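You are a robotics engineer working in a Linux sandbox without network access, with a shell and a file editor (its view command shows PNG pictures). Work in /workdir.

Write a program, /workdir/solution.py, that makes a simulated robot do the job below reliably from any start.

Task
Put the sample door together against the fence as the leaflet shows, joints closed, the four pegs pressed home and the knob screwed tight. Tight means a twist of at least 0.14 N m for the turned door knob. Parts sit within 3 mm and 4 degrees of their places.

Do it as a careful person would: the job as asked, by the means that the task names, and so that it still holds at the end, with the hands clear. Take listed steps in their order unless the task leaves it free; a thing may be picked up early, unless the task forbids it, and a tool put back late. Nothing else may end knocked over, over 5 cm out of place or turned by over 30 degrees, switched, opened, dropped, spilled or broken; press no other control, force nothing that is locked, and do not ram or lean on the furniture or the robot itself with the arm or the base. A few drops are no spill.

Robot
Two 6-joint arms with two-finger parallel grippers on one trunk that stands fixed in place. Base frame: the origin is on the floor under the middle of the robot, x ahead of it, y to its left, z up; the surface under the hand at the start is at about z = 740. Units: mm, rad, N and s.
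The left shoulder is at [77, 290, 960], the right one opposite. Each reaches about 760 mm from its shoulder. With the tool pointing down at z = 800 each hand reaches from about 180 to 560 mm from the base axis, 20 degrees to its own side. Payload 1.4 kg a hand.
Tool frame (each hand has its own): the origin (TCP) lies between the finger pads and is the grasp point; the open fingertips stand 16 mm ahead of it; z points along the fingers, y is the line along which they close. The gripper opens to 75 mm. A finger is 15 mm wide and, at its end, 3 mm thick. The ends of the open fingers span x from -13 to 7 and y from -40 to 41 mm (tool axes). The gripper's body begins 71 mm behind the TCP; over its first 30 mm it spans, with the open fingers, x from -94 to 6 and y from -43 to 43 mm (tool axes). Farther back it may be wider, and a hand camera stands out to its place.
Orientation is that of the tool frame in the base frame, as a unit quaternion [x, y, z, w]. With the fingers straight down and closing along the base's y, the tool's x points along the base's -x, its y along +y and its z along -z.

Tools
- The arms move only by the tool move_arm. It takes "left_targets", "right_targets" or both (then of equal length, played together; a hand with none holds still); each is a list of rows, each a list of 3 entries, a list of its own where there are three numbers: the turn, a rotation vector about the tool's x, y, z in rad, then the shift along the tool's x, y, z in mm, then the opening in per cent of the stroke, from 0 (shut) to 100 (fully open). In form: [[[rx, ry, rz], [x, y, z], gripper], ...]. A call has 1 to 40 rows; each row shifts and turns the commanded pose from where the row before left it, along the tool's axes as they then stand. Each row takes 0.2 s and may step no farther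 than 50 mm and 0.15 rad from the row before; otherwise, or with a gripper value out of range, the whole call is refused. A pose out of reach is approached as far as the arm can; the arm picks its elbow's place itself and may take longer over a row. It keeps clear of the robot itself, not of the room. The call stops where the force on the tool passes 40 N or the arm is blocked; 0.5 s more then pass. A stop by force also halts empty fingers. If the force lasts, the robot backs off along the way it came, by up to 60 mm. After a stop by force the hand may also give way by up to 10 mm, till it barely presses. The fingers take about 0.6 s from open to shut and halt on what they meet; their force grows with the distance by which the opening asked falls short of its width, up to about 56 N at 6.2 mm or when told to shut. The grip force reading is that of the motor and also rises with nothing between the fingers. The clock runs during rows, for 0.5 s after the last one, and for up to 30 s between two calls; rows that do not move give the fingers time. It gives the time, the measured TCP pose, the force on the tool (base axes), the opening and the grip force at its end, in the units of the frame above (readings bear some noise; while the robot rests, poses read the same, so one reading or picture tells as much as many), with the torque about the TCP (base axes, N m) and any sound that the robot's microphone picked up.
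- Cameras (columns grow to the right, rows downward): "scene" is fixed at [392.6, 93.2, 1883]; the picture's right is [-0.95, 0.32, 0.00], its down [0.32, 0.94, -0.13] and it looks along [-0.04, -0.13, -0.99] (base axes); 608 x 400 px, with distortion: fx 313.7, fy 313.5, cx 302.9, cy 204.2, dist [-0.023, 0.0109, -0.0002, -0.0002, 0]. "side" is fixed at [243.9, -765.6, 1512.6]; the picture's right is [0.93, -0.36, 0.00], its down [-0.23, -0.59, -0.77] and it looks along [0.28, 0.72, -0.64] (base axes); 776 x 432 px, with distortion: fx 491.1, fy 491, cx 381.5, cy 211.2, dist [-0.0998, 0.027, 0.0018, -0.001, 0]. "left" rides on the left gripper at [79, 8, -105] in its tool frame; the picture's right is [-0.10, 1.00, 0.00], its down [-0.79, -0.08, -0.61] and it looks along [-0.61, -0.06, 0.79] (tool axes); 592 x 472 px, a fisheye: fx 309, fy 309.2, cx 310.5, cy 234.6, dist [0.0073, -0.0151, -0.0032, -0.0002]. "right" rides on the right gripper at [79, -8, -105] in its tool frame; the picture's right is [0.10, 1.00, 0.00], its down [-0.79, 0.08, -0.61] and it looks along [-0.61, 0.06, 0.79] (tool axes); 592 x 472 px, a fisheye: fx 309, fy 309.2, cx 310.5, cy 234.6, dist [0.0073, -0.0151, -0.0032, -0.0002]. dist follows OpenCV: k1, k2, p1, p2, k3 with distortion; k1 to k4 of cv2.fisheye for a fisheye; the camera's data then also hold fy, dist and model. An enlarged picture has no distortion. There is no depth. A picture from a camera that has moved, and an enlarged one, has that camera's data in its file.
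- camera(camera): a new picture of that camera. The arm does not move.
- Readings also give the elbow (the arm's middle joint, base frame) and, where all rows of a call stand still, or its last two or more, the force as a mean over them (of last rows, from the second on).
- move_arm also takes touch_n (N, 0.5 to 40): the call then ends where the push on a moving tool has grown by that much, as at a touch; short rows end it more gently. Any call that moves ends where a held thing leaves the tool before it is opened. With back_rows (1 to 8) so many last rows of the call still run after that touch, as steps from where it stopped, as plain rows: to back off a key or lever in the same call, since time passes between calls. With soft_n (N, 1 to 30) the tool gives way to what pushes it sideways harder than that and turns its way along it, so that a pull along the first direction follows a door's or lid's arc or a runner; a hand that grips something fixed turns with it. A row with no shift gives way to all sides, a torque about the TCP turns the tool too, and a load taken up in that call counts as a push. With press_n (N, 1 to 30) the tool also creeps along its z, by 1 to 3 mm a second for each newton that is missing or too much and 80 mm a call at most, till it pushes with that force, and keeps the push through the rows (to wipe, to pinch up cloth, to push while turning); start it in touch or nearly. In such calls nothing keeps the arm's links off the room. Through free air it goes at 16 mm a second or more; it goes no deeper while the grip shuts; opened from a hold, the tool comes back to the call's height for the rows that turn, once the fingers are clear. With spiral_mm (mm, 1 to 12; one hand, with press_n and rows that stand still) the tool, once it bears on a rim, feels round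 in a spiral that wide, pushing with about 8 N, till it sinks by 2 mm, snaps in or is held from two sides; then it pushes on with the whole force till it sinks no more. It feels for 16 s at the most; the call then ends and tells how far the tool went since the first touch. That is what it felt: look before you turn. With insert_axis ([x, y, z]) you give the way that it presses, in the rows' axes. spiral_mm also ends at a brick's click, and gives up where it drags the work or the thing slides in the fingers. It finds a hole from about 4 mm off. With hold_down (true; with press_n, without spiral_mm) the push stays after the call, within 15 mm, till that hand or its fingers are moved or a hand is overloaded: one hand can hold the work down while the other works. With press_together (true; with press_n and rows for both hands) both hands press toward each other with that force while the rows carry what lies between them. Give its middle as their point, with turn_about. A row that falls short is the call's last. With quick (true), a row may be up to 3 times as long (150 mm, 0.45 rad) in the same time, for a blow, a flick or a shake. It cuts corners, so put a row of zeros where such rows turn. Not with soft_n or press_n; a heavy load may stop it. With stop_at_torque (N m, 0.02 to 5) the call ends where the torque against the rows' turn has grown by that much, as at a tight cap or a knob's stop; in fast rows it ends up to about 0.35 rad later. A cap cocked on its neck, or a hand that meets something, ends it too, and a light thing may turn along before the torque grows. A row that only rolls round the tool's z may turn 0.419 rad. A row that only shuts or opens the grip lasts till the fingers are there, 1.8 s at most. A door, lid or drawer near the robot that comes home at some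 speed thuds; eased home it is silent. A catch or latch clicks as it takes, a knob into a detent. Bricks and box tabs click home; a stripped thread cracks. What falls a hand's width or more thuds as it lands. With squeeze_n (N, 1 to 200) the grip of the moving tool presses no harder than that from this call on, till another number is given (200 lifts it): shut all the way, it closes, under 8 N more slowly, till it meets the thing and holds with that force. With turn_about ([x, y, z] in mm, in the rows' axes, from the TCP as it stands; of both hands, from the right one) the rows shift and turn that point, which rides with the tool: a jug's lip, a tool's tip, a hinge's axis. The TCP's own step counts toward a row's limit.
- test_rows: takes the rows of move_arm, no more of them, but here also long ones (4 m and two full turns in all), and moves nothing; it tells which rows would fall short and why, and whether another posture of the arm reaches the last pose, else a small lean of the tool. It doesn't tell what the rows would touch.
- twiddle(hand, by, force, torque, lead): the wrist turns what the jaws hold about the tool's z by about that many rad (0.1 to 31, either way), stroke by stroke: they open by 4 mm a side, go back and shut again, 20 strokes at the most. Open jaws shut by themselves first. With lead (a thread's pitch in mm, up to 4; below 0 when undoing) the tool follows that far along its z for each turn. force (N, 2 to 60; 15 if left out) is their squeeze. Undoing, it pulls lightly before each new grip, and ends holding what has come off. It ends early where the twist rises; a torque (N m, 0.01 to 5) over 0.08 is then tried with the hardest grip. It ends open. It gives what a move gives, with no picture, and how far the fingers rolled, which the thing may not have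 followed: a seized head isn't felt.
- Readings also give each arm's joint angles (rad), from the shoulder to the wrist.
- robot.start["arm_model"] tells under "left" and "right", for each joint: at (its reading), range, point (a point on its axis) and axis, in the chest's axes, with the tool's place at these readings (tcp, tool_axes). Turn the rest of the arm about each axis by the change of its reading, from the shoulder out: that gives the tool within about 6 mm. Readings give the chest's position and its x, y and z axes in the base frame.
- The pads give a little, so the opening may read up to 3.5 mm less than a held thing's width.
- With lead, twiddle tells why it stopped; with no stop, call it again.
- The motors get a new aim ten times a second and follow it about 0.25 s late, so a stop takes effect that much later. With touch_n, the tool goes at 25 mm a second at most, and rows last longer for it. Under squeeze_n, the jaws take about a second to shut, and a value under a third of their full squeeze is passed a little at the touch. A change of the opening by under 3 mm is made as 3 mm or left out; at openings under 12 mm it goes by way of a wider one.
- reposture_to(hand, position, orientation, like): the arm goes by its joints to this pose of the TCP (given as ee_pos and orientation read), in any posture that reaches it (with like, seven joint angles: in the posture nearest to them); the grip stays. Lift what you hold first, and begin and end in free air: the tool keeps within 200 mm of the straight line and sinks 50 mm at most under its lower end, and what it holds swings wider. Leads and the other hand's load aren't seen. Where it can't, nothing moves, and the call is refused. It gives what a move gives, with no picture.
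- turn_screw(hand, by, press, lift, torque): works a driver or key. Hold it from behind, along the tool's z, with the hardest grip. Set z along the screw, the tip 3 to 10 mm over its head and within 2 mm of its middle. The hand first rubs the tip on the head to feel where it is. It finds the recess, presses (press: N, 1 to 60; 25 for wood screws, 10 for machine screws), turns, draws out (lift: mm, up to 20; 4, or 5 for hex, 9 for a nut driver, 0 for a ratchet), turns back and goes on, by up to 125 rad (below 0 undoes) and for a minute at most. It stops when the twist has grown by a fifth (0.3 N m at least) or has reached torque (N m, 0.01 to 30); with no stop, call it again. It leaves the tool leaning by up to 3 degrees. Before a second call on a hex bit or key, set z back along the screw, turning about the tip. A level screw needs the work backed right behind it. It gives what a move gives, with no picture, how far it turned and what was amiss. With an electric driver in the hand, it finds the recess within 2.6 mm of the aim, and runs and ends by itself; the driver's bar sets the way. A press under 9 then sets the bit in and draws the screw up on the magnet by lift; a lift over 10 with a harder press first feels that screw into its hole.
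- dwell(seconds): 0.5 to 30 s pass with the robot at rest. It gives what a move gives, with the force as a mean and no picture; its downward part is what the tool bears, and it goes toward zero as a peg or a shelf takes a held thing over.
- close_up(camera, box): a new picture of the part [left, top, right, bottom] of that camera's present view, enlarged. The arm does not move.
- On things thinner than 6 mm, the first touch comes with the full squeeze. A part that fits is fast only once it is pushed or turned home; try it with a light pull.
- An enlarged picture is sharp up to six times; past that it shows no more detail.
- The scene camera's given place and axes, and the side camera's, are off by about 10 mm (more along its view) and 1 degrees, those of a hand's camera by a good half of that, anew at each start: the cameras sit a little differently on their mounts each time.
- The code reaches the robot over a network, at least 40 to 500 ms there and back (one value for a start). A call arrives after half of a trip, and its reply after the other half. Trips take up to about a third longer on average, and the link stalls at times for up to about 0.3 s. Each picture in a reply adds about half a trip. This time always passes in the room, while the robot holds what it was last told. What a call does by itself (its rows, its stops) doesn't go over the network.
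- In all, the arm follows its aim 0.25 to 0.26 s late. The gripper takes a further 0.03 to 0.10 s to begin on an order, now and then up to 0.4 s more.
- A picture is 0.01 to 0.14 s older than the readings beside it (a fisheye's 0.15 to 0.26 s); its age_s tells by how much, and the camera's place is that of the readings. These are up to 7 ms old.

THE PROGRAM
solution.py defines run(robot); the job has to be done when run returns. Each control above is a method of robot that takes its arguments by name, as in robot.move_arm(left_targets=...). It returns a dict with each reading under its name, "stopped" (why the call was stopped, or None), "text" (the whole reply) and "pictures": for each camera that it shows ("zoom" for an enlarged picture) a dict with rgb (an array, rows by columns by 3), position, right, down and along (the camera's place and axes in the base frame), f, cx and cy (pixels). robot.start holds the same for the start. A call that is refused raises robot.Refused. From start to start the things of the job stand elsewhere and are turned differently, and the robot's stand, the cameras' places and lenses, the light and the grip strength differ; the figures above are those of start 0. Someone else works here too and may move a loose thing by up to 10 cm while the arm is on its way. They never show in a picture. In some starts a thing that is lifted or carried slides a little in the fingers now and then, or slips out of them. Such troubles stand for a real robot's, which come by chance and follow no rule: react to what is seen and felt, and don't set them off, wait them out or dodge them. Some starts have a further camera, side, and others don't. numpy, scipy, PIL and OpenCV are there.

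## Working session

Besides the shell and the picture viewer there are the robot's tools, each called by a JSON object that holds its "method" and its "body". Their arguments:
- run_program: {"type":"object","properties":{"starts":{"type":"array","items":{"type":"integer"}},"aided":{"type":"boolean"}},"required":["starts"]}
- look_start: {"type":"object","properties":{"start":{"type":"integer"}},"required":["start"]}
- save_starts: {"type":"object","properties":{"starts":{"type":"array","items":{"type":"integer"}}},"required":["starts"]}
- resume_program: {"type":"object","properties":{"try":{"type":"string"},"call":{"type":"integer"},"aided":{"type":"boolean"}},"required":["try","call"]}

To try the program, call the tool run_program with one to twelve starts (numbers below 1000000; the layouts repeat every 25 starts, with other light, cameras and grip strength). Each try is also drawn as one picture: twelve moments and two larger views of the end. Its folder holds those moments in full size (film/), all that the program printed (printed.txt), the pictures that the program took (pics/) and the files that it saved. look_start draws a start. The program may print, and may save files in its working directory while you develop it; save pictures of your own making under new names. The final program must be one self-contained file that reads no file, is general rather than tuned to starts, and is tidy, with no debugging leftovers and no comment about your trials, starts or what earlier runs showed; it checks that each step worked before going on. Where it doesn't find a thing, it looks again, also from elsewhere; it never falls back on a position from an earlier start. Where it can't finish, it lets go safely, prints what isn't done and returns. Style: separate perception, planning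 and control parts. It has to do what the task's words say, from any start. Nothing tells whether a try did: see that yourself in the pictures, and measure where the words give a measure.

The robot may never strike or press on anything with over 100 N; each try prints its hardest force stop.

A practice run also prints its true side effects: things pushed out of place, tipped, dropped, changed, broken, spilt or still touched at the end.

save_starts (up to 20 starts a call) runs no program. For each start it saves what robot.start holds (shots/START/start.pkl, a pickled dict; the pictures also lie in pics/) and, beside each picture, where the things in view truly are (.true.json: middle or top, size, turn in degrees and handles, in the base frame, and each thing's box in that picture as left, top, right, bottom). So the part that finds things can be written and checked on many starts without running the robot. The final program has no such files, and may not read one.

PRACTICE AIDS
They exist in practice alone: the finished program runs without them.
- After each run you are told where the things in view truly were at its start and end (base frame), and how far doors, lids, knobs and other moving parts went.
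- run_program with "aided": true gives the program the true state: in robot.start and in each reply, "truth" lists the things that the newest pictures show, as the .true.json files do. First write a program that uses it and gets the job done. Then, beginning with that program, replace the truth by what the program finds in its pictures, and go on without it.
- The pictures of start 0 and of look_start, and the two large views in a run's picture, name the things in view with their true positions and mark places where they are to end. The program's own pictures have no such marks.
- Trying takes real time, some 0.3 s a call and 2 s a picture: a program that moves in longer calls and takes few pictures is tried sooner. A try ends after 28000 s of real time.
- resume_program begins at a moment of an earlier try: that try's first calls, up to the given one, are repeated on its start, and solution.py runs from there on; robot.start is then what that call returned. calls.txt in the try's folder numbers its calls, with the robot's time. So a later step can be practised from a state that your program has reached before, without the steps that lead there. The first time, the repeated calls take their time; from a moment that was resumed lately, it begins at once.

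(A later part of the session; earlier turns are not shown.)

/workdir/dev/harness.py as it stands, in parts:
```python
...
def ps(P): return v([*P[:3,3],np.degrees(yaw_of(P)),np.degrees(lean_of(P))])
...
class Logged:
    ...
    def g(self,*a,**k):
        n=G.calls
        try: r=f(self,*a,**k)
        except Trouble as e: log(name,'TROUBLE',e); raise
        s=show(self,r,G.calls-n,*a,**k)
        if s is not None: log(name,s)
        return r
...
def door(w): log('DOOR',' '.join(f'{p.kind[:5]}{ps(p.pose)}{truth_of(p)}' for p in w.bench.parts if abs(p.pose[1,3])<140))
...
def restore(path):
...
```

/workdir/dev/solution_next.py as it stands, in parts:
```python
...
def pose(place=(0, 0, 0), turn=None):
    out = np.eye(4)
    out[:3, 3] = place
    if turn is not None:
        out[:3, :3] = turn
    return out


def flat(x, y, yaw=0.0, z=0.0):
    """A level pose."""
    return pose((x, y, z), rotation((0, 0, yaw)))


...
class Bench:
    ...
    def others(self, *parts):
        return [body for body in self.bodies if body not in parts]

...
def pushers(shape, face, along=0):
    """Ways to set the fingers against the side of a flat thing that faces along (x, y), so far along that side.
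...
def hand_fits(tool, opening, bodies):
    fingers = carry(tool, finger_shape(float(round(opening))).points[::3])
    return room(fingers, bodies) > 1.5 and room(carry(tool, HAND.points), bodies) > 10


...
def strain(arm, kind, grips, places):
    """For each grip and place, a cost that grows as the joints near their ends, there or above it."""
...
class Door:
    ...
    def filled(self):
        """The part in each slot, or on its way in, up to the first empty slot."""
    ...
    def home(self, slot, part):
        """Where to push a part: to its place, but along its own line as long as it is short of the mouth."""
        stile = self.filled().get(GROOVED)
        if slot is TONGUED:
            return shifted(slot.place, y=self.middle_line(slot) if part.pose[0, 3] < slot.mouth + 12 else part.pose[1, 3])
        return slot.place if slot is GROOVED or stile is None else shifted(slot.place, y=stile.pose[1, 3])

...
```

{"method": "run_program", "body": {"starts": [702,703,706,708,709,710,711,713,715,717,720,721], "aided": true}}

```text
start 702: the program ran to its end; ended at 1429 s after 754 calls; force stops 0; side effects: none; picture: runs/051_start702/film.png
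truly, at the start (base frame, mm): tongued stile middle [364.0, -322.0, 771.0], turned -94.0 degrees; tenoned rail middle [550.0, -235.0, 766.0], turned -90.0 degrees; tenoned rail middle [550.0, -310.0, 766.0], turned -90.0 degrees; tongued board middle [391.0, 231.0, 766.0], turned -82.0 degrees; tongued board middle [474.0, 275.0, 766.0], turned -90.0 degrees; tongued board middle [548.0, 275.0, 766.0], turned -90.0 degrees; tongued board middle [622.0, 275.0, 766.0], turned -90.0 degrees; walnut peg middle [515.0, -405.0, 776.0], turned 0.0 degrees; walnut peg middle [553.0, -405.0, 776.0], turned 0.0 degrees; walnut peg middle [591.0, -405.0, 776.0], turned 0.0 degrees; walnut peg middle [629.0, -405.0, 776.0], turned 0.0 degrees; turned door knob middle [431.0, -370.0, 771.0], turned -124.0 degrees; sample door kit board middle [510.0, -30.0, 755.0], turned -90.0 degrees; grooved stile middle [622.0, -30.0, 766.0], turned -90.0 degrees
truly, at the end (base frame, mm): tongued stile middle [443.0, -29.0, 771.0], turned 90.0 degrees; tenoned rail middle [531.0, 81.0, 766.0], turned 90.0 degrees; tenoned rail middle [531.0, -141.0, 766.0], turned -90.0 degrees; tongued board middle [588.0, -30.0, 766.0], turned -90.0 degrees; tongued board middle [552.0, -30.0, 766.0], turned -90.0 degrees; tongued board middle [516.0, -30.0, 766.0], turned -90.0 degrees; tongued board middle [480.0, -30.0, 766.0], turned -90.0 degrees; walnut peg middle [617.0, -139.0, 777.0], turned 30.0 degrees; walnut peg middle [508.0, -167.0, 761.0], turned -78.0 degrees; walnut peg middle [617.0, 81.0, 777.0], turned 116.0 degrees; walnut peg middle [446.0, -139.0, 777.0], turned 21.0 degrees; turned door knob middle [431.0, -370.0, 771.0], turned -124.0 degrees
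While pressing peg 2 home: injected: the held thing left the tool.
While pressing peg 3 home: injected: the held thing left the tool.
While pressing peg 3 home: injected: the held thing left the tool.
While pressing peg 4 home: injected: the held thing left the tool.
While pressing peg 4 home: no hand can take the peg.
While pressing peg 4 home: no hand can take the peg.
While pressing peg 4 home: no hand can take the peg.
While pressing peg 4 home: no hand can take the peg.
While pressing peg 4 home: no hand can take the peg.
While pressing peg 4 home: no hand can take the peg.
While pressing peg 4 home: no hand can take the peg.
While pressing peg 4 home: no hand can take the peg.
Not done: pressing peg 4 home and the steps after it.
real 2057 s, cpu 289 s, looks 170

start 703: the program ran to its end; ended at 1830 s after 930 calls; force stops 0; side effects: none; picture: runs/051_start703/film.png
truly, at the start (base frame, mm): tongued stile middle [375.0, -282.0, 771.0], turned 88.0 degrees; tenoned rail middle [550.0, -185.0, 766.0], turned -90.0 degrees; tenoned rail middle [550.0, -260.0, 766.0], turned -90.0 degrees; tongued board middle [381.0, 306.0, 766.0], turned 117.0 degrees; tongued board middle [479.0, 373.0, 766.0], turned -90.0 degrees; tongued board middle [548.0, 325.0, 766.0], turned -90.0 degrees; tongued board middle [622.0, 325.0, 766.0], turned -90.0 degrees; walnut peg middle [515.0, -355.0, 776.0], turned 0.0 degrees; walnut peg middle [553.0, -355.0, 776.0], turned 0.0 degrees; walnut peg middle [591.0, -355.0, 776.0], turned 0.0 degrees; walnut peg middle [629.0, -355.0, 776.0], turned 0.0 degrees; turned door knob middle [446.0, -312.0, 771.0], turned -101.0 degrees; sample door kit board middle [510.0, 20.0, 755.0], turned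 -90.0 degrees; grooved stile middle [622.0, 20.0, 766.0], turned -90.0 degrees
truly, at the end (base frame, mm): tongued stile middle [443.0, 20.0, 771.0], turned 90.0 degrees; tenoned rail middle [531.0, 131.0, 766.0], turned 90.0 degrees; tenoned rail middle [531.0, -91.0, 766.0], turned -90.0 degrees; tongued board middle [588.0, 20.0, 766.0], turned -90.0 degrees; tongued board middle [552.0, 20.0, 766.0], turned -90.0 degrees; tongued board middle [516.0, 20.0, 766.0], turned -90.0 degrees; tongued board middle [480.0, 20.0, 766.0], turned -90.0 degrees; walnut peg middle [617.0, -90.0, 777.0], turned 34.0 degrees; walnut peg middle [617.0, 130.0, 777.0], turned 113.0 degrees; walnut peg middle [446.0, -90.0, 777.0], turned 43.0 degrees; walnut peg middle [446.0, 130.0, 777.0], turned 62.0 degrees; turned door knob middle [440.0, 20.0, 789.0], turned 55.0 degrees
truly, parts that move: brown carton left bottom flap turns from 90 (shut) to 0 (open) degrees: 0 at the start, 0 to 0 on the way, 0 at the end; brown carton front bottom flap turns from 90 (shut) to 0 (open) degrees: 0 at the start, 0 to 0 on the way, 0 at the end
While laying board 2: injected: the held thing left the tool.
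While laying board 3: the left arm stopped short: stopped in row 6 (left hand): the held thing left the tool; the commanded pose is now the measured one.
While laying the tongued stile: injected: the held thing left the tool.
While pressing peg 3 home: injected: the held thing left the tool.
While pressing peg 4 home: injected: the held thing left the tool.
The door is finished.
real 2677 s, cpu 368 s, looks 196

start 706: the program ran to its end; ended at 1476 s after 831 calls; force stops 0; side effects: none; picture: runs/051_start706/film.png
truly, at the start (base frame, mm): tongued stile middle [344.0, -325.0, 771.0], turned 90.0 degrees; tenoned rail middle [500.0, -235.0, 766.0], turned -90.0 degrees; tenoned rail middle [500.0, -310.0, 766.0], turned -90.0 degrees; tongued board middle [354.0, 177.0, 766.0], turned -96.0 degrees; tongued board middle [424.0, 275.0, 766.0], turned -90.0 degrees; tongued board middle [498.0, 275.0, 766.0], turned -90.0 degrees; tongued board middle [572.0, 275.0, 766.0], turned -90.0 degrees; walnut peg middle [465.0, -405.0, 776.0], turned 0.0 degrees; walnut peg middle [503.0, -405.0, 776.0], turned 0.0 degrees; walnut peg middle [541.0, -405.0, 776.0], turned 0.0 degrees; walnut peg middle [579.0, -405.0, 776.0], turned 0.0 degrees; turned door knob middle [422.0, -364.0, 771.0], turned -117.0 degrees; blue buffing cloth middle [651.0, 505.0, 758.0], its own corners [[542.0, 476.0, 741.0], [650.0, 502.0, 741.0], [771.0, 572.0, 741.0], [674.0, 441.0, 741.0]], 26% lying open
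truly, at the end (base frame, mm): tongued stile middle [393.0, -31.0, 771.0], turned 90.0 degrees; tenoned rail middle [481.0, 80.0, 766.0], turned 90.0 degrees; tenoned rail middle [481.0, -142.0, 766.0], turned -90.0 degrees; tongued board middle [538.0, -30.0, 766.0], turned -90.0 degrees; tongued board middle [502.0, -30.0, 766.0], turned -90.0 degrees; tongued board middle [466.0, -30.0, 766.0], turned -90.0 degrees; tongued board middle [430.0, -30.0, 766.0], turned -90.0 degrees; walnut peg middle [567.0, -141.0, 777.0], turned 33.0 degrees; walnut peg middle [567.0, 79.0, 777.0], turned 51.0 degrees; walnut peg middle [396.0, -141.0, 777.0], turned 40.0 degrees; walnut peg middle [396.0, 79.0, 777.0], turned 63.0 degrees; turned door knob middle [390.0, -31.0, 789.0], turned 95.0 degrees
While laying the right rail: injected: the held thing left the tool.
While laying the left rail: injected: the held thing left the tool.
While laying board 1: injected: the held thing left the tool.
While screwing the knob tight: injected: the held thing left the tool.
The door is finished.
real 1983 s, cpu 146 s, looks 182

start 708: the program ran to its end; ended at 1432 s after 754 calls; force stops 0; side effects: none; picture: runs/051_start708/film.png
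truly, at the start (base frame, mm): tongued stile middle [394.0, -375.0, 771.0], turned 90.0 degrees; tenoned rail middle [550.0, -285.0, 766.0], turned -90.0 degrees; tenoned rail middle [550.0, -360.0, 766.0], turned -90.0 degrees; tongued board middle [352.0, -65.0, 763.0], turned -73.0 degrees; tongued board middle [474.0, 225.0, 766.0], turned -90.0 degrees; tongued board middle [548.0, 225.0, 766.0], turned -90.0 degrees; tongued board middle [622.0, 225.0, 766.0], turned -90.0 degrees; walnut peg middle [515.0, -455.0, 776.0], turned 0.0 degrees; walnut peg middle [553.0, -455.0, 776.0], turned 0.0 degrees; walnut peg middle [591.0, -455.0, 776.0], turned 0.0 degrees; walnut peg middle [629.0, -455.0, 776.0], turned 0.0 degrees; turned door knob middle [472.0, -463.0, 771.0], turned 116.0 degrees; sample door kit board middle [510.0, -80.0, 755.0], turned -90.0 degrees; grooved stile middle [622.0, -80.0, 766.0], turned -90.0 degrees
truly, at the end (base frame, mm): tongued stile middle [443.0, -81.0, 771.0], turned 90.0 degrees; tenoned rail middle [531.0, 30.0, 766.0], turned 90.0 degrees; tenoned rail middle [531.0, -192.0, 766.0], turned -90.0 degrees; tongued board middle [588.0, -80.0, 766.0], turned -90.0 degrees; tongued board middle [552.0, -80.0, 766.0], turned -90.0 degrees; tongued board middle [516.0, -80.0, 766.0], turned -90.0 degrees; tongued board middle [480.0, -80.0, 766.0], turned -90.0 degrees; walnut peg middle [617.0, -191.0, 777.0], turned 27.0 degrees; walnut peg middle [616.0, 29.0, 778.0], turned 45.0 degrees; walnut peg middle [446.0, -191.0, 777.0], turned 30.0 degrees; walnut peg middle [446.0, 29.0, 777.0], turned 55.0 degrees; turned door knob middle [440.0, -81.0, 789.0], turned -68.0 degrees
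While clearing the board out of the way: the kit doesn't show as expected in the left camera.
While pressing peg 2 home: the peg hasn't snapped in.
While screwing the knob tight: injected: the held thing left the tool.
The door is finished.
real 2016 s, cpu 157 s, looks 173

start 709: the program ran to its end; ended at 1849 s after 923 calls; force stops 0; side effects: none; picture: runs/051_start709/film.png
truly, at the start (base frame, mm): tongued stile middle [394.0, -325.0, 771.0], turned 90.0 degrees; tenoned rail middle [550.0, -235.0, 766.0], turned -90.0 degrees; tenoned rail middle [550.0, -310.0, 766.0], turned -90.0 degrees; tongued board middle [400.0, 275.0, 766.0], turned -90.0 degrees; tongued board middle [474.0, 275.0, 766.0], turned -90.0 degrees; tongued board middle [560.0, 277.0, 766.0], turned 95.0 degrees; tongued board middle [622.0, 275.0, 766.0], turned -90.0 degrees; walnut peg middle [515.0, -405.0, 776.0], turned 0.0 degrees; walnut peg middle [553.0, -405.0, 776.0], turned 0.0 degrees; walnut peg middle [591.0, -405.0, 776.0], turned 0.0 degrees; walnut peg middle [629.0, -405.0, 776.0], turned 0.0 degrees; turned door knob middle [457.0, -381.0, 771.0], turned 119.0 degrees
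truly, at the end (base frame, mm): tongued stile middle [433.0, -22.0, 771.0], turned 86.0 degrees; tenoned rail middle [530.0, 85.0, 766.0], turned 87.0 degrees; tenoned rail middle [515.0, -136.0, 766.0], turned -93.0 degrees; tongued board middle [579.0, -28.0, 766.0], turned -94.0 degrees; tongued board middle [543.0, -27.0, 766.0], turned -94.0 degrees; tongued board middle [507.0, -25.0, 766.0], turned -94.0 degrees; tongued board middle [471.0, -24.0, 766.0], turned -94.0 degrees; walnut peg middle [600.0, -139.0, 777.0], turned 25.0 degrees; walnut peg middle [615.0, 80.0, 777.0], turned 101.0 degrees; walnut peg middle [429.0, -131.0, 777.0], turned 30.0 degrees; walnut peg middle [444.0, 88.0, 777.0], turned -108.0 degrees; turned door knob middle [431.0, -21.0, 789.0], turned -86.0 degrees
While pressing peg 4 home: injected: the held thing left the tool.
While pressing peg 4 home: injected: the held thing left the tool.
While pressing peg 4 home: injected: the held thing left the tool.
While clearing the peg out of the way: injected: the held thing left the tool.
While screwing the knob tight: the right arm stopped short: stopped in row 31 (right hand): the held thing left the tool; the commanded pose is now the measured one.
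While pushing the tongued stile home: no hand can push the tongued stile.
While pushing the tongued stile home: no hand can push the tongued stile.
While pushing the tongued stile home: no hand can push the tongued stile.
While pushing the tongued stile home: no hand can push the tongued stile.
While pushing the tongued stile home: no hand can push the tongued stile.
While pushing the tongued stile home: no hand can push the tongued stile.
While pushing the tongued stile home: no hand can push the tongued stile.
While pushing the tongued stile home: no hand can push the tongued stile.
Not done: pushing the tongued stile home and the steps after it.
real 2600 s, cpu 247 s, looks 193

start 710: the program ran to its end; ended at 1116 s after 649 calls; force stops 0; side effects: none; picture: runs/051_start710/film.png
truly, at the start (base frame, mm): tongued stile middle [389.0, -381.0, 771.0], turned 88.0 degrees; tenoned rail middle [550.0, -235.0, 766.0], turned -90.0 degrees; tenoned rail middle [550.0, -310.0, 766.0], turned -90.0 degrees; tongued board middle [400.0, 275.0, 766.0], turned -90.0 degrees; tongued board middle [474.0, 275.0, 766.0], turned -90.0 degrees; tongued board middle [548.0, 275.0, 766.0], turned -90.0 degrees; tongued board middle [622.0, 275.0, 766.0], turned -90.0 degrees; walnut peg middle [515.0, -405.0, 776.0], turned 0.0 degrees; walnut peg middle [553.0, -405.0, 776.0], turned 0.0 degrees; walnut peg middle [591.0, -405.0, 776.0], turned 0.0 degrees; walnut peg middle [629.0, -405.0, 776.0], turned 0.0 degrees; turned door knob middle [468.0, -443.0, 771.0], turned -87.0 degrees; sample door kit board middle [510.0, -30.0, 755.0], turned -90.0 degrees
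truly, at the end (base frame, mm): tongued stile middle [442.0, -30.0, 771.0], turned 90.0 degrees; tenoned rail middle [531.0, 81.0, 766.0], turned 90.0 degrees; tenoned rail middle [531.0, -141.0, 766.0], turned -90.0 degrees; tongued board middle [588.0, -30.0, 766.0], turned -90.0 degrees; tongued board middle [552.0, -30.0, 766.0], turned -90.0 degrees; tongued board middle [516.0, -30.0, 766.0], turned -90.0 degrees; tongued board middle [480.0, -30.0, 766.0], turned -90.0 degrees; walnut peg middle [616.0, -140.0, 777.0], turned 31.0 degrees; walnut peg middle [582.0, -200.0, 761.0], turned -2.0 degrees; walnut peg middle [617.0, 80.0, 777.0], turned 47.0 degrees; walnut peg middle [446.0, -140.0, 777.0], turned 35.0 degrees; turned door knob middle [468.0, -443.0, 771.0], turned -87.0 degrees
While laying the right rail: the right hand is held back by [-2.  1. -7.] mm.
While laying the right rail: the right arm stopped short: stopped in row 5 (right hand): the held thing left the tool; the commanded pose is now the measured one.
While pressing peg 2 home: injected: the held thing left the tool.
While pressing peg 4 home: no hand can take the peg.
While pressing peg 4 home: no hand can take the peg.
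While pressing peg 4 home: no hand can take the peg.
While pressing peg 4 home: no hand can take the peg.
While pressing peg 4 home: no hand can take the peg.
While pressing peg 4 home: no hand can take the peg.
While pressing peg 4 home: no hand can take the peg.
While pressing peg 4 home: no hand can take the peg.
While pressing peg 4 home: no hand can take the peg.
Not done: pressing peg 4 home and the steps after it.
real 1526 s, cpu 164 s, looks 132

start 711: the program ran to its end; ended at 1388 s after 779 calls; force stops 0; side effects: none; picture: runs/051_start711/film.png
truly, at the start (base frame, mm): tongued stile middle [344.0, -325.0, 771.0], turned 90.0 degrees; tenoned rail middle [500.0, -235.0, 766.0], turned -90.0 degrees; tenoned rail middle [500.0, -310.0, 766.0], turned -90.0 degrees; tongued board middle [350.0, 275.0, 766.0], turned -90.0 degrees; tongued board middle [424.0, 275.0, 766.0], turned -90.0 degrees; tongued board middle [498.0, 275.0, 766.0], turned -90.0 degrees; tongued board middle [572.0, 275.0, 766.0], turned -90.0 degrees; walnut peg middle [465.0, -405.0, 776.0], turned 0.0 degrees; walnut peg middle [503.0, -405.0, 776.0], turned 0.0 degrees; walnut peg middle [541.0, -405.0, 776.0], turned 0.0 degrees; walnut peg middle [579.0, -405.0, 776.0], turned 0.0 degrees; turned door knob middle [413.0, -386.0, 771.0], turned -163.0 degrees; sample door kit board middle [460.0, -30.0, 755.0], turned -90.0 degrees; grooved stile middle [572.0, -30.0, 766.0], turned -90.0 degrees
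truly, at the end (base frame, mm): tongued stile middle [385.0, -23.0, 771.0], turned 87.0 degrees; tenoned rail middle [480.0, 85.0, 766.0], turned 88.0 degrees; tenoned rail middle [468.0, -137.0, 766.0], turned -92.0 degrees; tongued board middle [531.0, -29.0, 766.0], turned -93.0 degrees; tongued board middle [495.0, -28.0, 766.0], turned -93.0 degrees; tongued board middle [459.0, -26.0, 766.0], turned -93.0 degrees; tongued board middle [423.0, -24.0, 766.0], turned -93.0 degrees; walnut peg middle [554.0, -140.0, 777.0], turned 30.0 degrees; walnut peg middle [566.0, 80.0, 777.0], turned 48.0 degrees; walnut peg middle [382.0, -133.0, 777.0], turned 39.0 degrees; walnut peg middle [395.0, 87.0, 777.0], turned 54.0 degrees; turned door knob middle [383.0, -22.0, 789.0], turned -3.0 degrees
While laying board 1: the left arm stopped short: stopped in row 5 (left hand): the held thing left the tool; the commanded pose is now the measured one.
While pressing peg 4 home: injected: the held thing left the tool.
While pushing the tongued stile home: no hand can push the tongued stile.
While pushing the tongued stile home: no hand can push the tongued stile.
While pushing the tongued stile home: no hand can push the tongued stile.
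While pushing the tongued stile home: no hand can push the tongued stile.
While pushing the tongued stile home: no hand can push the tongued stile.
While pushing the tongued stile home: no hand can push the tongued stile.
While pushing the tongued stile home: no hand can push the tongued stile.
While pushing the tongued stile home: no hand can push the tongued stile.
While pushing the tongued stile home: no hand can push the tongued stile.
Not done: pushing the tongued stile home and the steps after it.
real 1946 s, cpu 180 s, looks 171

start 713: the program ran to its end; ended at 1353 s after 790 calls; force stops 0; side effects: none; picture: runs/051_start713/film.png
truly, at the start (base frame, mm): tongued stile middle [320.0, -318.0, 771.0], turned -99.0 degrees; tenoned rail middle [500.0, -185.0, 766.0], turned -90.0 degrees; tenoned rail middle [561.0, -282.0, 766.0], turned -72.0 degrees; tongued board middle [309.0, 417.0, 765.0], turned -120.0 degrees; tongued board middle [424.0, 325.0, 766.0], turned -90.0 degrees; tongued board middle [498.0, 325.0, 766.0], turned -90.0 degrees; tongued board middle [572.0, 325.0, 766.0], turned -90.0 degrees; walnut peg middle [465.0, -355.0, 776.0], turned 0.0 degrees; walnut peg middle [503.0, -355.0, 776.0], turned 0.0 degrees; walnut peg middle [541.0, -355.0, 776.0], turned 0.0 degrees; walnut peg middle [579.0, -355.0, 776.0], turned 0.0 degrees; turned door knob middle [410.0, -364.0, 771.0], turned 155.0 degrees; sample door kit board middle [460.0, 20.0, 755.0], turned -90.0 degrees; grooved stile middle [572.0, 20.0, 766.0], turned -90.0 degrees
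truly, at the end (base frame, mm): tongued stile middle [393.0, 20.0, 771.0], turned 90.0 degrees; tenoned rail middle [481.0, -91.0, 766.0], turned -90.0 degrees; tenoned rail middle [481.0, 131.0, 766.0], turned 90.0 degrees; tongued board middle [430.0, 20.0, 766.0], turned -90.0 degrees; tongued board middle [538.0, 20.0, 766.0], turned -90.0 degrees; tongued board middle [502.0, 20.0, 766.0], turned -90.0 degrees; tongued board middle [466.0, 20.0, 766.0], turned -90.0 degrees; walnut peg middle [396.0, -90.0, 777.0], turned -98.0 degrees; walnut peg middle [567.0, 130.0, 777.0], turned 22.0 degrees; walnut peg middle [567.0, -90.0, 777.0], turned 36.0 degrees; walnut peg middle [639.0, -91.0, 744.0], turned 93.0 degrees; turned door knob middle [410.0, -364.0, 771.0], turned 156.0 degrees
While laying board 3: the left arm stopped short: stopped in row 6 (left hand): the held thing left the tool; the commanded pose is now the measured one.
While pressing peg 1 home: injected: the held thing left the tool.
While pressing peg 1 home: injected: the held thing left the tool.
While pressing peg 2 home: injected: the held thing left the tool.
While pressing peg 2 home: injected: the held thing left the tool.
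While pressing peg 4 home: no hand can take the peg.
While pressing peg 4 home: no hand can take the peg.
While pressing peg 4 home: no hand can take the peg.
While pressing peg 4 home: no hand can take the peg.
While pressing peg 4 home: no hand can take the peg.
While pressing peg 4 home: no hand can take the peg.
While pressing peg 4 home: no hand can take the peg.
While pressing peg 4 home: no hand can take the peg.
While pressing peg 4 home: no hand can take the peg.
Not done: pressing peg 4 home and the steps after it.
real 1979 s, cpu 233 s, looks 164

start 715: the program ran to its end; ended at 1469 s after 773 calls; force stops 0; side effects: none; picture: runs/051_start715/film.png
truly, at the start (base frame, mm): tongued stile middle [394.0, -275.0, 771.0], turned 90.0 degrees; tenoned rail middle [550.0, -185.0, 766.0], turned -90.0 degrees; tenoned rail middle [550.0, -260.0, 766.0], turned -90.0 degrees; tongued board middle [333.0, 236.0, 749.0], turned -91.0 degrees; tongued board middle [474.0, 325.0, 766.0], turned -90.0 degrees; tongued board middle [548.0, 325.0, 766.0], turned -90.0 degrees; tongued board middle [622.0, 325.0, 766.0], turned -90.0 degrees; walnut peg middle [515.0, -355.0, 776.0], turned 0.0 degrees; walnut peg middle [553.0, -355.0, 776.0], turned 0.0 degrees; walnut peg middle [591.0, -355.0, 776.0], turned 0.0 degrees; walnut peg middle [629.0, -355.0, 776.0], turned 0.0 degrees; turned door knob middle [460.0, -364.0, 771.0], turned -177.0 degrees; sample door kit board middle [510.0, 20.0, 755.0], turned -90.0 degrees; grooved stile middle [622.0, 20.0, 766.0], turned -90.0 degrees
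truly, at the end (base frame, mm): tongued stile middle [443.0, 20.0, 771.0], turned 90.0 degrees; tenoned rail middle [531.0, 131.0, 766.0], turned 90.0 degrees; tenoned rail middle [531.0, -91.0, 766.0], turned -90.0 degrees; tongued board middle [588.0, 20.0, 766.0], turned -90.0 degrees; tongued board middle [552.0, 19.0, 766.0], turned -90.0 degrees; tongued board middle [516.0, 19.0, 766.0], turned -90.0 degrees; tongued board middle [480.0, 20.0, 766.0], turned -90.0 degrees; walnut peg middle [552.0, -262.0, 761.0], turned -17.0 degrees; walnut peg middle [446.0, -90.0, 777.0], turned -48.0 degrees; walnut peg middle [617.0, -90.0, 777.0], turned 10.0 degrees; walnut peg middle [617.0, 130.0, 777.0], turned 122.0 degrees; turned door knob middle [460.0, -364.0, 771.0], turned -177.0 degrees
While laying board 4: the left arm stopped short: stopped in row 1 (left hand): the held thing left the tool; the commanded pose is now the measured one.
While pressing peg 1 home: injected: the held thing left the tool.
While pressing peg 1 home: injected: the held thing left the tool.
While pressing peg 1 home: injected: the held thing left the tool.
While pressing peg 1 home: injected: the held thing left the tool.
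While pressing peg 4 home: no hand can take the peg.
While pressing peg 4 home: no hand can take the peg.
While pressing peg 4 home: no hand can take the peg.
While pressing peg 4 home: no hand can take the peg.
While pressing peg 4 home: no hand can take the peg.
While pressing peg 4 home: no hand can take the peg.
While pressing peg 4 home: no hand can take the peg.
While pressing peg 4 home: no hand can take the peg.
While pressing peg 4 home: no hand can take the peg.
Not done: pressing peg 4 home and the steps after it.
real 1957 s, cpu 216 s, looks 165

start 717: the program ran to its end; ended at 1507 s after 783 calls; force stops 0; side effects: none; picture: runs/051_start717/film.png
truly, at the start (base frame, mm): tongued stile middle [394.0, -375.0, 771.0], turned 90.0 degrees; tenoned rail middle [550.0, -285.0, 766.0], turned -90.0 degrees; tenoned rail middle [550.0, -360.0, 766.0], turned -90.0 degrees; tongued board middle [400.0, 225.0, 766.0], turned -90.0 degrees; tongued board middle [474.0, 225.0, 766.0], turned -90.0 degrees; tongued board middle [548.0, 225.0, 766.0], turned -90.0 degrees; tongued board middle [622.0, 225.0, 766.0], turned -90.0 degrees; walnut peg middle [515.0, -455.0, 776.0], turned 0.0 degrees; walnut peg middle [553.0, -455.0, 776.0], turned 0.0 degrees; walnut peg middle [591.0, -455.0, 776.0], turned 0.0 degrees; walnut peg middle [629.0, -455.0, 776.0], turned 0.0 degrees; turned door knob middle [475.0, -420.0, 771.0], turned 118.0 degrees; sample door kit board middle [510.0, -80.0, 755.0], turned -90.0 degrees; grooved stile middle [622.0, -80.0, 766.0], turned -90.0 degrees
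truly, at the end (base frame, mm): tongued stile middle [442.0, -80.0, 771.0], turned 90.0 degrees; tenoned rail middle [531.0, 32.0, 766.0], turned 90.0 degrees; tenoned rail middle [531.0, -191.0, 766.0], turned -90.0 degrees; tongued board middle [587.0, -79.0, 766.0], turned -90.0 degrees; tongued board middle [551.0, -79.0, 766.0], turned -90.0 degrees; tongued board middle [515.0, -79.0, 766.0], turned -90.0 degrees; tongued board middle [479.0, -79.0, 766.0], turned -90.0 degrees; walnut peg middle [616.0, -190.0, 777.0], turned 29.0 degrees; walnut peg middle [616.0, 30.0, 777.0], turned 48.0 degrees; walnut peg middle [445.0, -190.0, 777.0], turned 33.0 degrees; walnut peg middle [445.0, 30.0, 777.0], turned 57.0 degrees; turned door knob middle [439.0, -80.0, 789.0], turned 145.0 degrees
While screwing the knob tight: injected: the held thing left the tool.
The door is finished.
real 2054 s, cpu 141 s, looks 167

start 720: the program ran to its end; ended at 2110 s after 1021 calls; force stops 1, the hardest at 42 N; side effects: none; picture: runs/051_start720/film.png
truly, at the start (base frame, mm): tongued stile middle [344.0, -325.0, 771.0], turned 90.0 degrees; tenoned rail middle [500.0, -235.0, 766.0], turned -90.0 degrees; tenoned rail middle [500.0, -310.0, 766.0], turned -90.0 degrees; tongued board middle [350.0, 275.0, 766.0], turned -90.0 degrees; tongued board middle [424.0, 275.0, 766.0], turned -90.0 degrees; tongued board middle [498.0, 275.0, 766.0], turned -90.0 degrees; tongued board middle [572.0, 275.0, 766.0], turned -90.0 degrees; walnut peg middle [465.0, -405.0, 776.0], turned 0.0 degrees; walnut peg middle [503.0, -405.0, 776.0], turned 0.0 degrees; walnut peg middle [541.0, -405.0, 776.0], turned 0.0 degrees; walnut peg middle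 [579.0, -405.0, 776.0], turned 0.0 degrees; turned door knob middle [414.0, -421.0, 771.0], turned 41.0 degrees; sample door kit board middle [460.0, -30.0, 755.0], turned -90.0 degrees; grooved stile middle [572.0, -30.0, 766.0], turned -90.0 degrees
truly, at the end (base frame, mm): tongued stile middle [392.0, -31.0, 771.0], turned 90.0 degrees; tenoned rail middle [481.0, 81.0, 766.0], turned 90.0 degrees; tenoned rail middle [481.0, -141.0, 766.0], turned -90.0 degrees; tongued board middle [537.0, -30.0, 766.0], turned -90.0 degrees; tongued board middle [501.0, -29.0, 766.0], turned -90.0 degrees; tongued board middle [465.0, -30.0, 766.0], turned -90.0 degrees; tongued board middle [429.0, -30.0, 766.0], turned -90.0 degrees; walnut peg middle [567.0, -140.0, 777.0], turned 33.0 degrees; walnut peg middle [395.0, 79.0, 777.0], turned -5.0 degrees; walnut peg middle [566.0, 80.0, 777.0], turned 49.0 degrees; walnut peg middle [396.0, -141.0, 777.0], turned 37.0 degrees; turned door knob middle [389.0, -31.0, 789.0], turned -148.0 degrees
While laying the left rail: injected: the held thing left the tool.
While pressing peg 2 home: injected: the held thing left the tool.
While pressing peg 2 home: the left hand is held back by [3. 5. 1.] mm.
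While pressing peg 2 home: injected: the held thing left the tool.
While pressing peg 2 home: injected: the held thing left the tool.
While pressing peg 3 home: the peg hasn't snapped in.
The door is finished.
real 2997 s, cpu 259 s, looks 222

start 721: the program ran to its end; ended at 153 s after 59 calls; force stops 0; side effects: none; picture: runs/051_start721/film.png
truly, at the start (base frame, mm): tongued stile middle [394.0, -375.0, 771.0], turned 90.0 degrees; tenoned rail middle [550.0, -285.0, 766.0], turned -90.0 degrees; tenoned rail middle [550.0, -360.0, 766.0], turned -90.0 degrees; tongued board middle [400.0, 225.0, 766.0], turned -90.0 degrees; tongued board middle [474.0, 225.0, 766.0], turned -90.0 degrees; tongued board middle [548.0, 225.0, 766.0], turned -90.0 degrees; tongued board middle [622.0, 225.0, 766.0], turned -90.0 degrees; walnut peg middle [515.0, -455.0, 776.0], turned 0.0 degrees; walnut peg middle [553.0, -455.0, 776.0], turned 0.0 degrees; walnut peg middle [591.0, -455.0, 776.0], turned 0.0 degrees; walnut peg middle [629.0, -455.0, 776.0], turned 0.0 degrees; turned door knob middle [460.0, -455.0, 771.0], turned 0.0 degrees; sample door kit board middle [510.0, -80.0, 755.0], turned -90.0 degrees; grooved stile middle [622.0, -80.0, 766.0], turned -90.0 degrees
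truly, at the end (base frame, mm): tongued stile middle [394.0, -375.0, 771.0], turned 90.0 degrees; tenoned rail middle [550.0, -285.0, 766.0], turned -90.0 degrees; tenoned rail middle [537.0, -324.0, 766.0], turned -90.0 degrees; tongued board middle [400.0, 225.0, 766.0], turned -90.0 degrees; tongued board middle [474.0, 225.0, 766.0], turned -90.0 degrees; tongued board middle [548.0, 225.0, 766.0], turned -90.0 degrees; tongued board middle [622.0, 225.0, 766.0], turned -90.0 degrees; walnut peg middle [515.0, -455.0, 776.0], turned 0.0 degrees; walnut peg middle [553.0, -455.0, 776.0], turned 0.0 degrees; walnut peg middle [591.0, -455.0, 776.0], turned 0.0 degrees; walnut peg middle [629.0, -455.0, 776.0], turned 0.0 degrees; turned door knob middle [460.0, -455.0, 771.0], turned 0.0 degrees
While laying the right rail: injected: the held thing left the tool.
While laying the right rail: no hand can take the rail.
While laying the right rail: no hand can take the rail.
While laying the right rail: no hand can take the rail.
While laying the right rail: no hand can take the rail.
While laying the right rail: no hand can take the rail.
While laying the right rail: no hand can take the rail.
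While laying the right rail: no hand can take the rail.
While laying the right rail: no hand can take the rail.
Not done: laying the right rail and the steps after it.
real 349 s, cpu 92 s, looks 6
```

```bash
cd /workdir; awk '/screwing the knob/{f=1} f' runs/051_start711/log.txt | grep -v "^.*] line\|settle\|orbit [0-9]" | tail -n +28 | sed -E 's/survey.*(tongued[^)]*\)).*/survey \1/' | cut -c1-230 | head -24; cat > /tmp/t.py <<'E'
import sys; sys.path.insert(0,'/workdir/dev')
from replay import *
for run in ('051_start711','051_start709'):
    cps=sorted(int(re.findall(r'cp_(\d+)',f)[0]) for f in glob.glob(f'/workdir/runs/{run}/cp_*.pkl'))
    j=restore(f'{run}/cp_{cps[-1]}.pkl'); st=j.door.filled()[TONGUED]; pl=j.worker.planner
    print(ps(st.pose))
    for along in (0,-80,80,-110):
        gs=pushers(st.shape,TONGUED.rear_face,along); places=[st.pose@flat(-6,0),j.door.home(TONGUED,st)]
        for a in j.worker.arms:
            c=strain(a,st.kind,gs,places).max(axis=1)
            print(along,a.side,len(gs),(c<np.inf).sum(),[[ [b.kind for b in j.bench.others(st) if not hand_fits(p@g.tool,g.opening,[b])] for p in places] for g,x in zip(gs,c) if x<np.inf][:2])
E
python3 /tmp/t.py
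```

```text
[631] dip 6.6 -> (-70.3 -0.8 29.1 40.3 1.2)
[632] dip 4.0 -> (-70.3 -0.8 28.9 40.3 1.2)
[633] look #147 r (-71.4 0.2 54.6 150.0 11.2) sh 0.99/447 d(0.2 -0.0 0.1 0.0 -0.0 -0.1) n1 | knob (-70.1 -0.9 29.0 40.3 1.3) 0.66/59 T(-0.9 1.6 -1.0 90.0 1.0)
[633] missed (-0.23 -0.09) next (0.00 0.75)
[634] dip -3.5 -> (-69.9 -0.7 30.0 40.2 1.2)
[635] look #148 r (-71.2 0.2 54.9 150.0 11.2) sh 0.99/447 d(0.0 -0.2 -0.7 -0.0 0.0 -0.0) n1 | knob (-69.9 -0.9 29.4 40.3 1.2) 0.68/59 T(-1.1 1.6 -1.4 90.0 1.0)
[639] look #149 r (-70.3 2.4 58.1 150.6 11.2) sh 0.95/478 d(-0.1 0.4 0.5 0.1 -0.0 0.1) n1 | knob (-68.9 1.6 32.5 40.9 0.8) 0.76/59 T(-1.0 1.2 -0.5 91.0 1.0)
[641] look #150 r (-70.5 2.0 58.3 150.3 11.2) sh 0.98/474 d(-0.0 -0.1 0.2 0.0 0.0 -0.1) n1 | knob (-69.1 1.1 32.7 40.7 0.9) 0.73/59 T(-0.9 1.7 -0.7 90.0 1.0)
[642] dip 7.7 -> (-69.9 0.4 29.6 40.7 1.1)
[643] dip 4.6 -> (-69.9 0.4 29.6 40.7 1.1)
[644] look #151 r (-71.2 1.4 55.2 150.2 11.3) sh 0.98/461 d(-0.1 -0.0 0.1 -0.0 0.0 -0.0) n1 | knob (-70.0 0.4 29.6 40.7 1.1) 0.69/59 T(-1.0 1.3 -0.6 90.0 1.0)
[644] missed (-0.55 1.35) next (1.00 0.50)
[645] dip -3.5 -> (-68.8 2.2 34.0 40.7 0.9)
[647] swing r (-70.7 -0.5 78.3 148.7 11.9) err (2.2 -1.3 0.3 0.0 0.2 -0.4)
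[648] look #152 r (-72.9 0.1 77.8 149.1 11.6) sh 0.97/565 d(0.1 -0.7 -0.2 -0.1 0.0 -0.0) n1 | knob (-72.1 -0.2 51.6 39.5 0.2) 0.68/59 T(0.1 1.2 0.4 89.0 1.0)
[650] look #153 r (-70.8 0.4 62.5 148.9 11.7) sh 0.98/483 d(0.3 -0.0 0.1 0.0 -0.0 -0.1) n1 | knob (-70.0 0.1 36.3 39.3 0.1) 0.66/59 T(0.0 0.9 -0.3 89.0 1.0)
[653] look #154 r (-69.9 0.4 57.8 152.0 11.4) sh 0.99/499 d(0.3 0.0 -0.5 0.0 -0.0 0.0) n1 | knob (-68.9 0.1 31.6 42.5 0.4) 0.68/59 T(0.0 0.9 -0.6 92.0 1.0)
[654] dip 6.6 -> (-71.0 -1.8 25.4 42.5 0.8)
[655] look #155 r (-71.3 -1.1 51.8 152.0 11.7) sh 0.99/475 d(0.3 0.1 0.2 0.0 -0.1 0.0) n1 | knob (-70.7 -1.6 25.6 42.5 0.6) 0.67/58 T(-0.4 1.5 0.4 92.0 1.0)
[657] orbit -220 -> (-72.3 -0.5 48.3 -66.7 11.8) lag(0.1 3.0 1.1 0.5 0.1 1.5) tw 0.03 M(-0.04 -0.11 0.03) F(-4.0 -1.7 6.9) w29.5 g56.0 load (-72.8 0.2 22.1 -176.2 0.2)
[659] look #156 r (-71.8 -0.6 49.5 -67.2 11.8) sh 0.75/402 d(0.1 -0.6 0.2 -0.0 0.0 -0.1) n1 | knob (-72.2 0.1 23.3 -176.7 0.0) 0.79/58 T(1.2 -1.1 -1.3 -128.0 0.0)
[662] look #157 r (-72.0 -0.9 82.1 -67.4 11.7) sh 0.79/521 d(-0.1 0.8 0.3 0.1 -0.0 -0.1) n1 | knob (-72.3 0.0 24.1 -176.7 0.0) 0.79/61 T(1.3 -1.0 -2.1 -128.0 0.0)
[664] swing r (-71.0 -0.7 83.0 149.4 11.0) err (-2.3 2.6 -1.7 -0.1 0.2 0.8)
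[666] look #158 r (-69.0 -2.2 84.2 148.8 10.8) sh 0.73/602 d(-0.1 1.4 -0.7 0.0 -0.2 0.0) n1
(-78.1 7.6 0.1 -3.5 0.0)
0 left 18 9 [[[], []], [[], []]]
0 right 18 9 [[[], []], [[], []]]
-80 left 18 7 [[[], ['rail']], [[], ['rail']]]
-80 right 18 9 [[[], ['rail']], [[], ['rail']]]
80 left 18 9 [[[], []], [[], []]]
80 right 18 9 [[[], []], [[], []]]
-110 left 16 4 [[[], ['rail']], [[], ['rail']]]
-110 right 16 8 [[[], ['rail']], [[], ['rail']]]
(-80.0 9.5 0.0 -4.2 0.0)
0 left 18 9 [[[], []], [[], []]]
0 right 18 9 [[[], []], [[], []]]
-80 left 18 5 [[[], ['rail']], [[], ['rail']]]
-80 right 18 9 [[[], ['rail']], [[], ['rail']]]
80 left 18 9 [[[], []], [[], []]]
80 right 18 7 [[[], []], [[], []]]
-110 left 16 3 [[[], ['rail']], [[], ['rail']]]
-110 right 16 8 [[[], ['rail']], [[], ['rail']]]
```

```bash
cd /workdir && for r in 051_start711 051_start709 051_start703 051_start706 051_start708 051_start717 051_start720; do echo $r; awk '/screwing the knob/{f=1} f' runs/$r/log.txt | grep -E "orbit -|TROUBLE|=====|look.*\| tongued" | sed -E 's/.*orbit (-[0-9]+).*tw ([-0-9.]+).* w([0-9.]+) g([0-9.]+).*/\2@\4/; s/.*TROUBLE (.{20}).*/!\1/; s/.*===== (.{10}).*/[\1]/; s/.*\| tongued \(([^ ]* [^ ]*) [^ ]* ([^ ]*) .*T\(([^ ]* [^ ]*) [^ ]* ([^ ]*) .*/S(\1 \2|\3 \4)/' | tr '\n' ' ' | cut -c1-700; echo; done
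```

```text
051_start711
[screwing t] 0.03@56.0 0.01@0.0 0.07@26.6 0.08@27.1 0.06@26.9 0.08@26.6 0.06@27.6 0.05@27.1 0.05@26.4 0.04@28.1 0.43@25.8 S(-72.8 2.0 -1.3|0.3 1.0 -1.0) 0.45@26.6 S(-78.2 7.5 -3.5|0.7 -0.3 -3.0) [pushing th] 

051_start709
[screwing t] 0.06@59.8 0.04@0.0 0.07@28.4 0.05@28.0 0.09@28.5 0.04@29.3 0.08@28.9 0.08@29.4 0.05@28.7 0.05@29.0 0.20@29.4 [814] look #180 r (-73.4 2.6 47.5 -66.4 11.7) sh 0.83/442 d(0.9 -2.2 0.1 -0.1 0.1 -0.5) n1 | tongued (-72.3 1.0 0.0 -0.1 0.0) 0.99/169  0.37@28.5 [824] look #182 r (-75.5 5.4 48.0 -66.7 11.6) sh 0.78/457 d(1.2 -1.7 0.1 -0.0 -0.0 -0.4) n1 | tongued (-74.2 2.9 0.0 -1.7 0.0) 0.93/190  !the right arm stoppe [pushing th] [855] look #186 r (-110.8 1.3 76.4 0.4 31.7) sh 0.80/1222 d(0.4 -0.2 -0.3 -0.1 -0.0 0.1) n1 | tongued (-71.5 4.0 0.0 0.3 0.0) 0.93/326  [869] look #187 r (-106.6 1.7 76.4 -0.7 32.0) sh 0.80/1221 d(0.3 0.1 0.1 -0.0 -0.1 -0.0) n1 | tongued (-69.8 2.0 -0.0 0.0 0.

051_start703
[screwing t] 0.05@51.5 0.03@0.0 0.02@30.3 0.05@30.8 0.07@31.0 0.05@30.6 0.05@30.7 0.07@30.4 0.08@30.4 0.06@30.6 0.52@32.1 S(-73.7 -0.2 -1.3|1.2 -1.7 -1.0) 0.35@30.6 S(-75.6 2.1 -2.1|1.1 -1.0 -2.0) [pushing th] S(-74.7 1.0 -1.8|0.2 0.1 -2.0) S(-70.2 0.4 0.3|-0.3 -0.4 0.0) [pushing th] S(-71.6 1.3 0.3|1.1 -1.3 0.0) S(-70.5 0.4 0.1|1.0 -0.4 0.0) [None t=182] 

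051_start706
[screwing t] !injected: the held t 0.04@50.2 0.04@0.0 0.05@29.2 0.11@28.0 0.06@27.6 0.09@27.2 0.08@29.3 0.07@26.7 0.05@28.4 0.07@28.6 0.41@28.4 [805] look #177 r (-73.7 1.5 45.7 -65.6 11.5) sh 0.72/441 d(-0.9 -1.6 0.5 -0.2 0.3 -0.3) n1 | tongued (-72.4 -0.6 0.0 -1.0 0.0) 0.93/168  0.32@27.0 [814] look #179 r (-74.2 2.2 47.2 -67.1 10.6) sh 0.79/435 d(-0.2 -0.6 0.2 -0.0 0.1 -0.2) n1 | tongued (-72.9 -0.4 0.0 -1.1 0.0) 0.97/168  [pushing th] [818] look #181 r (-112.3 -3.1 75.1 -1.4 19.7) sh 0.79/1136 d(1.8 -0.4 -0.3 0.1 -0.1 -0.2) n1 | tongued (-72.1 -1.2 0.0 -0.9 0.0) 0.91/317  [826] look #182 r (-108.1 -2.5 77.6 0.0 20.8) sh 0.75/1049 d(-0.8 0.2 -0.0 -0.1 -0.0 0.0) n1 | tongued (-69.5 -1.0 -0

051_start708
[screwing t] !injected: the held t 0.07@55.1 0.02@0.0 0.08@26.4 0.04@25.6 0.04@26.7 0.07@26.2 0.04@27.0 0.06@26.4 0.12@26.0 0.09@26.1 0.27@26.4 S(-71.9 -0.5 -0.5|0.4 1.6 -1.0) 0.26@26.2 S(-72.1 -1.5 -0.5|0.6 2.5 -1.0) [pushing th] S(-71.1 0.8 -0.7|-0.4 0.2 -1.0) S(-69.6 -0.2 0.0|0.1 -0.8 0.0) [None t=142] 

051_start717
[screwing t] !injected: the held t 0.03@50.9 0.05@0.0 0.07@30.0 0.09@29.2 0.11@28.4 0.10@28.3 0.06@28.5 0.08@28.3 0.07@28.8 0.08@28.6 0.30@28.2 S(-75.2 5.4 -1.9|0.7 -2.4 -2.0) 0.40@30.7 S(-77.1 5.0 -2.5|0.6 -0.9 -3.0) [pushing th] S(-76.1 3.6 -2.5|-0.4 0.5 -3.0) S(-70.3 3.5 0.0|-0.2 0.5 0.0) [pushing th] S(-70.4 3.8 -0.0|-0.1 0.2 0.0) S(-70.2 3.2 -0.0|-0.3 -0.2 0.0) [squaring t] S(-71.3 3.4 0.0|0.8 -0.4 0.0) S(-70.9 3.4 -0.1|0.4 -0.4 0.0) S(-70.6 2.9 -0.1|0.1 0.1 0.0) S(-70.5 1.1 -0.1|-0.0 -0.1 0.0) S(-70.3 0.5 -0.0|-0.2 0.5 0.0) S(-70.4 0.3 -0.0|-0.1 -0.3 0.0) [None t=149] 

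051_start720
[screwing t] 0.05@54.6 0.03@0.1 0.09@27.0 0.10@27.2 0.06@26.8 0.01@26.1 0.04@25.4 0.03@26.0 0.08@27.0 0.06@26.6 0.38@26.3 S(-75.3 2.6 -2.0|0.8 0.5 -2.0) 0.33@28.4 S(-76.6 4.1 -2.6|1.1 0.0 -2.0) [pushing th] S(-75.8 4.0 -2.4|0.3 0.1 -2.0) S(-70.4 3.7 0.0|-0.1 -0.7 0.0) [pushing th] S(-70.4 4.0 0.0|-0.1 -1.0 0.0) S(-70.0 2.4 0.0|-0.5 -0.4 0.0) [squaring t] S(-70.0 2.2 -0.0|-0.5 -0.2 0.0) S(-70.0 2.1 -0.0|-0.5 -0.1 0.0) S(-69.9 1.5 0.0|-0.6 -0.5 0.0) S(-70.4 1.3 0.0|-0.1 -0.3 0.0) S(-70.2 -0.1 0.2|-0.3 -0.9 0.0) S(-70.3 -0.2 0.3|-0.2 -0.8 0.0) [None t=209] 
```

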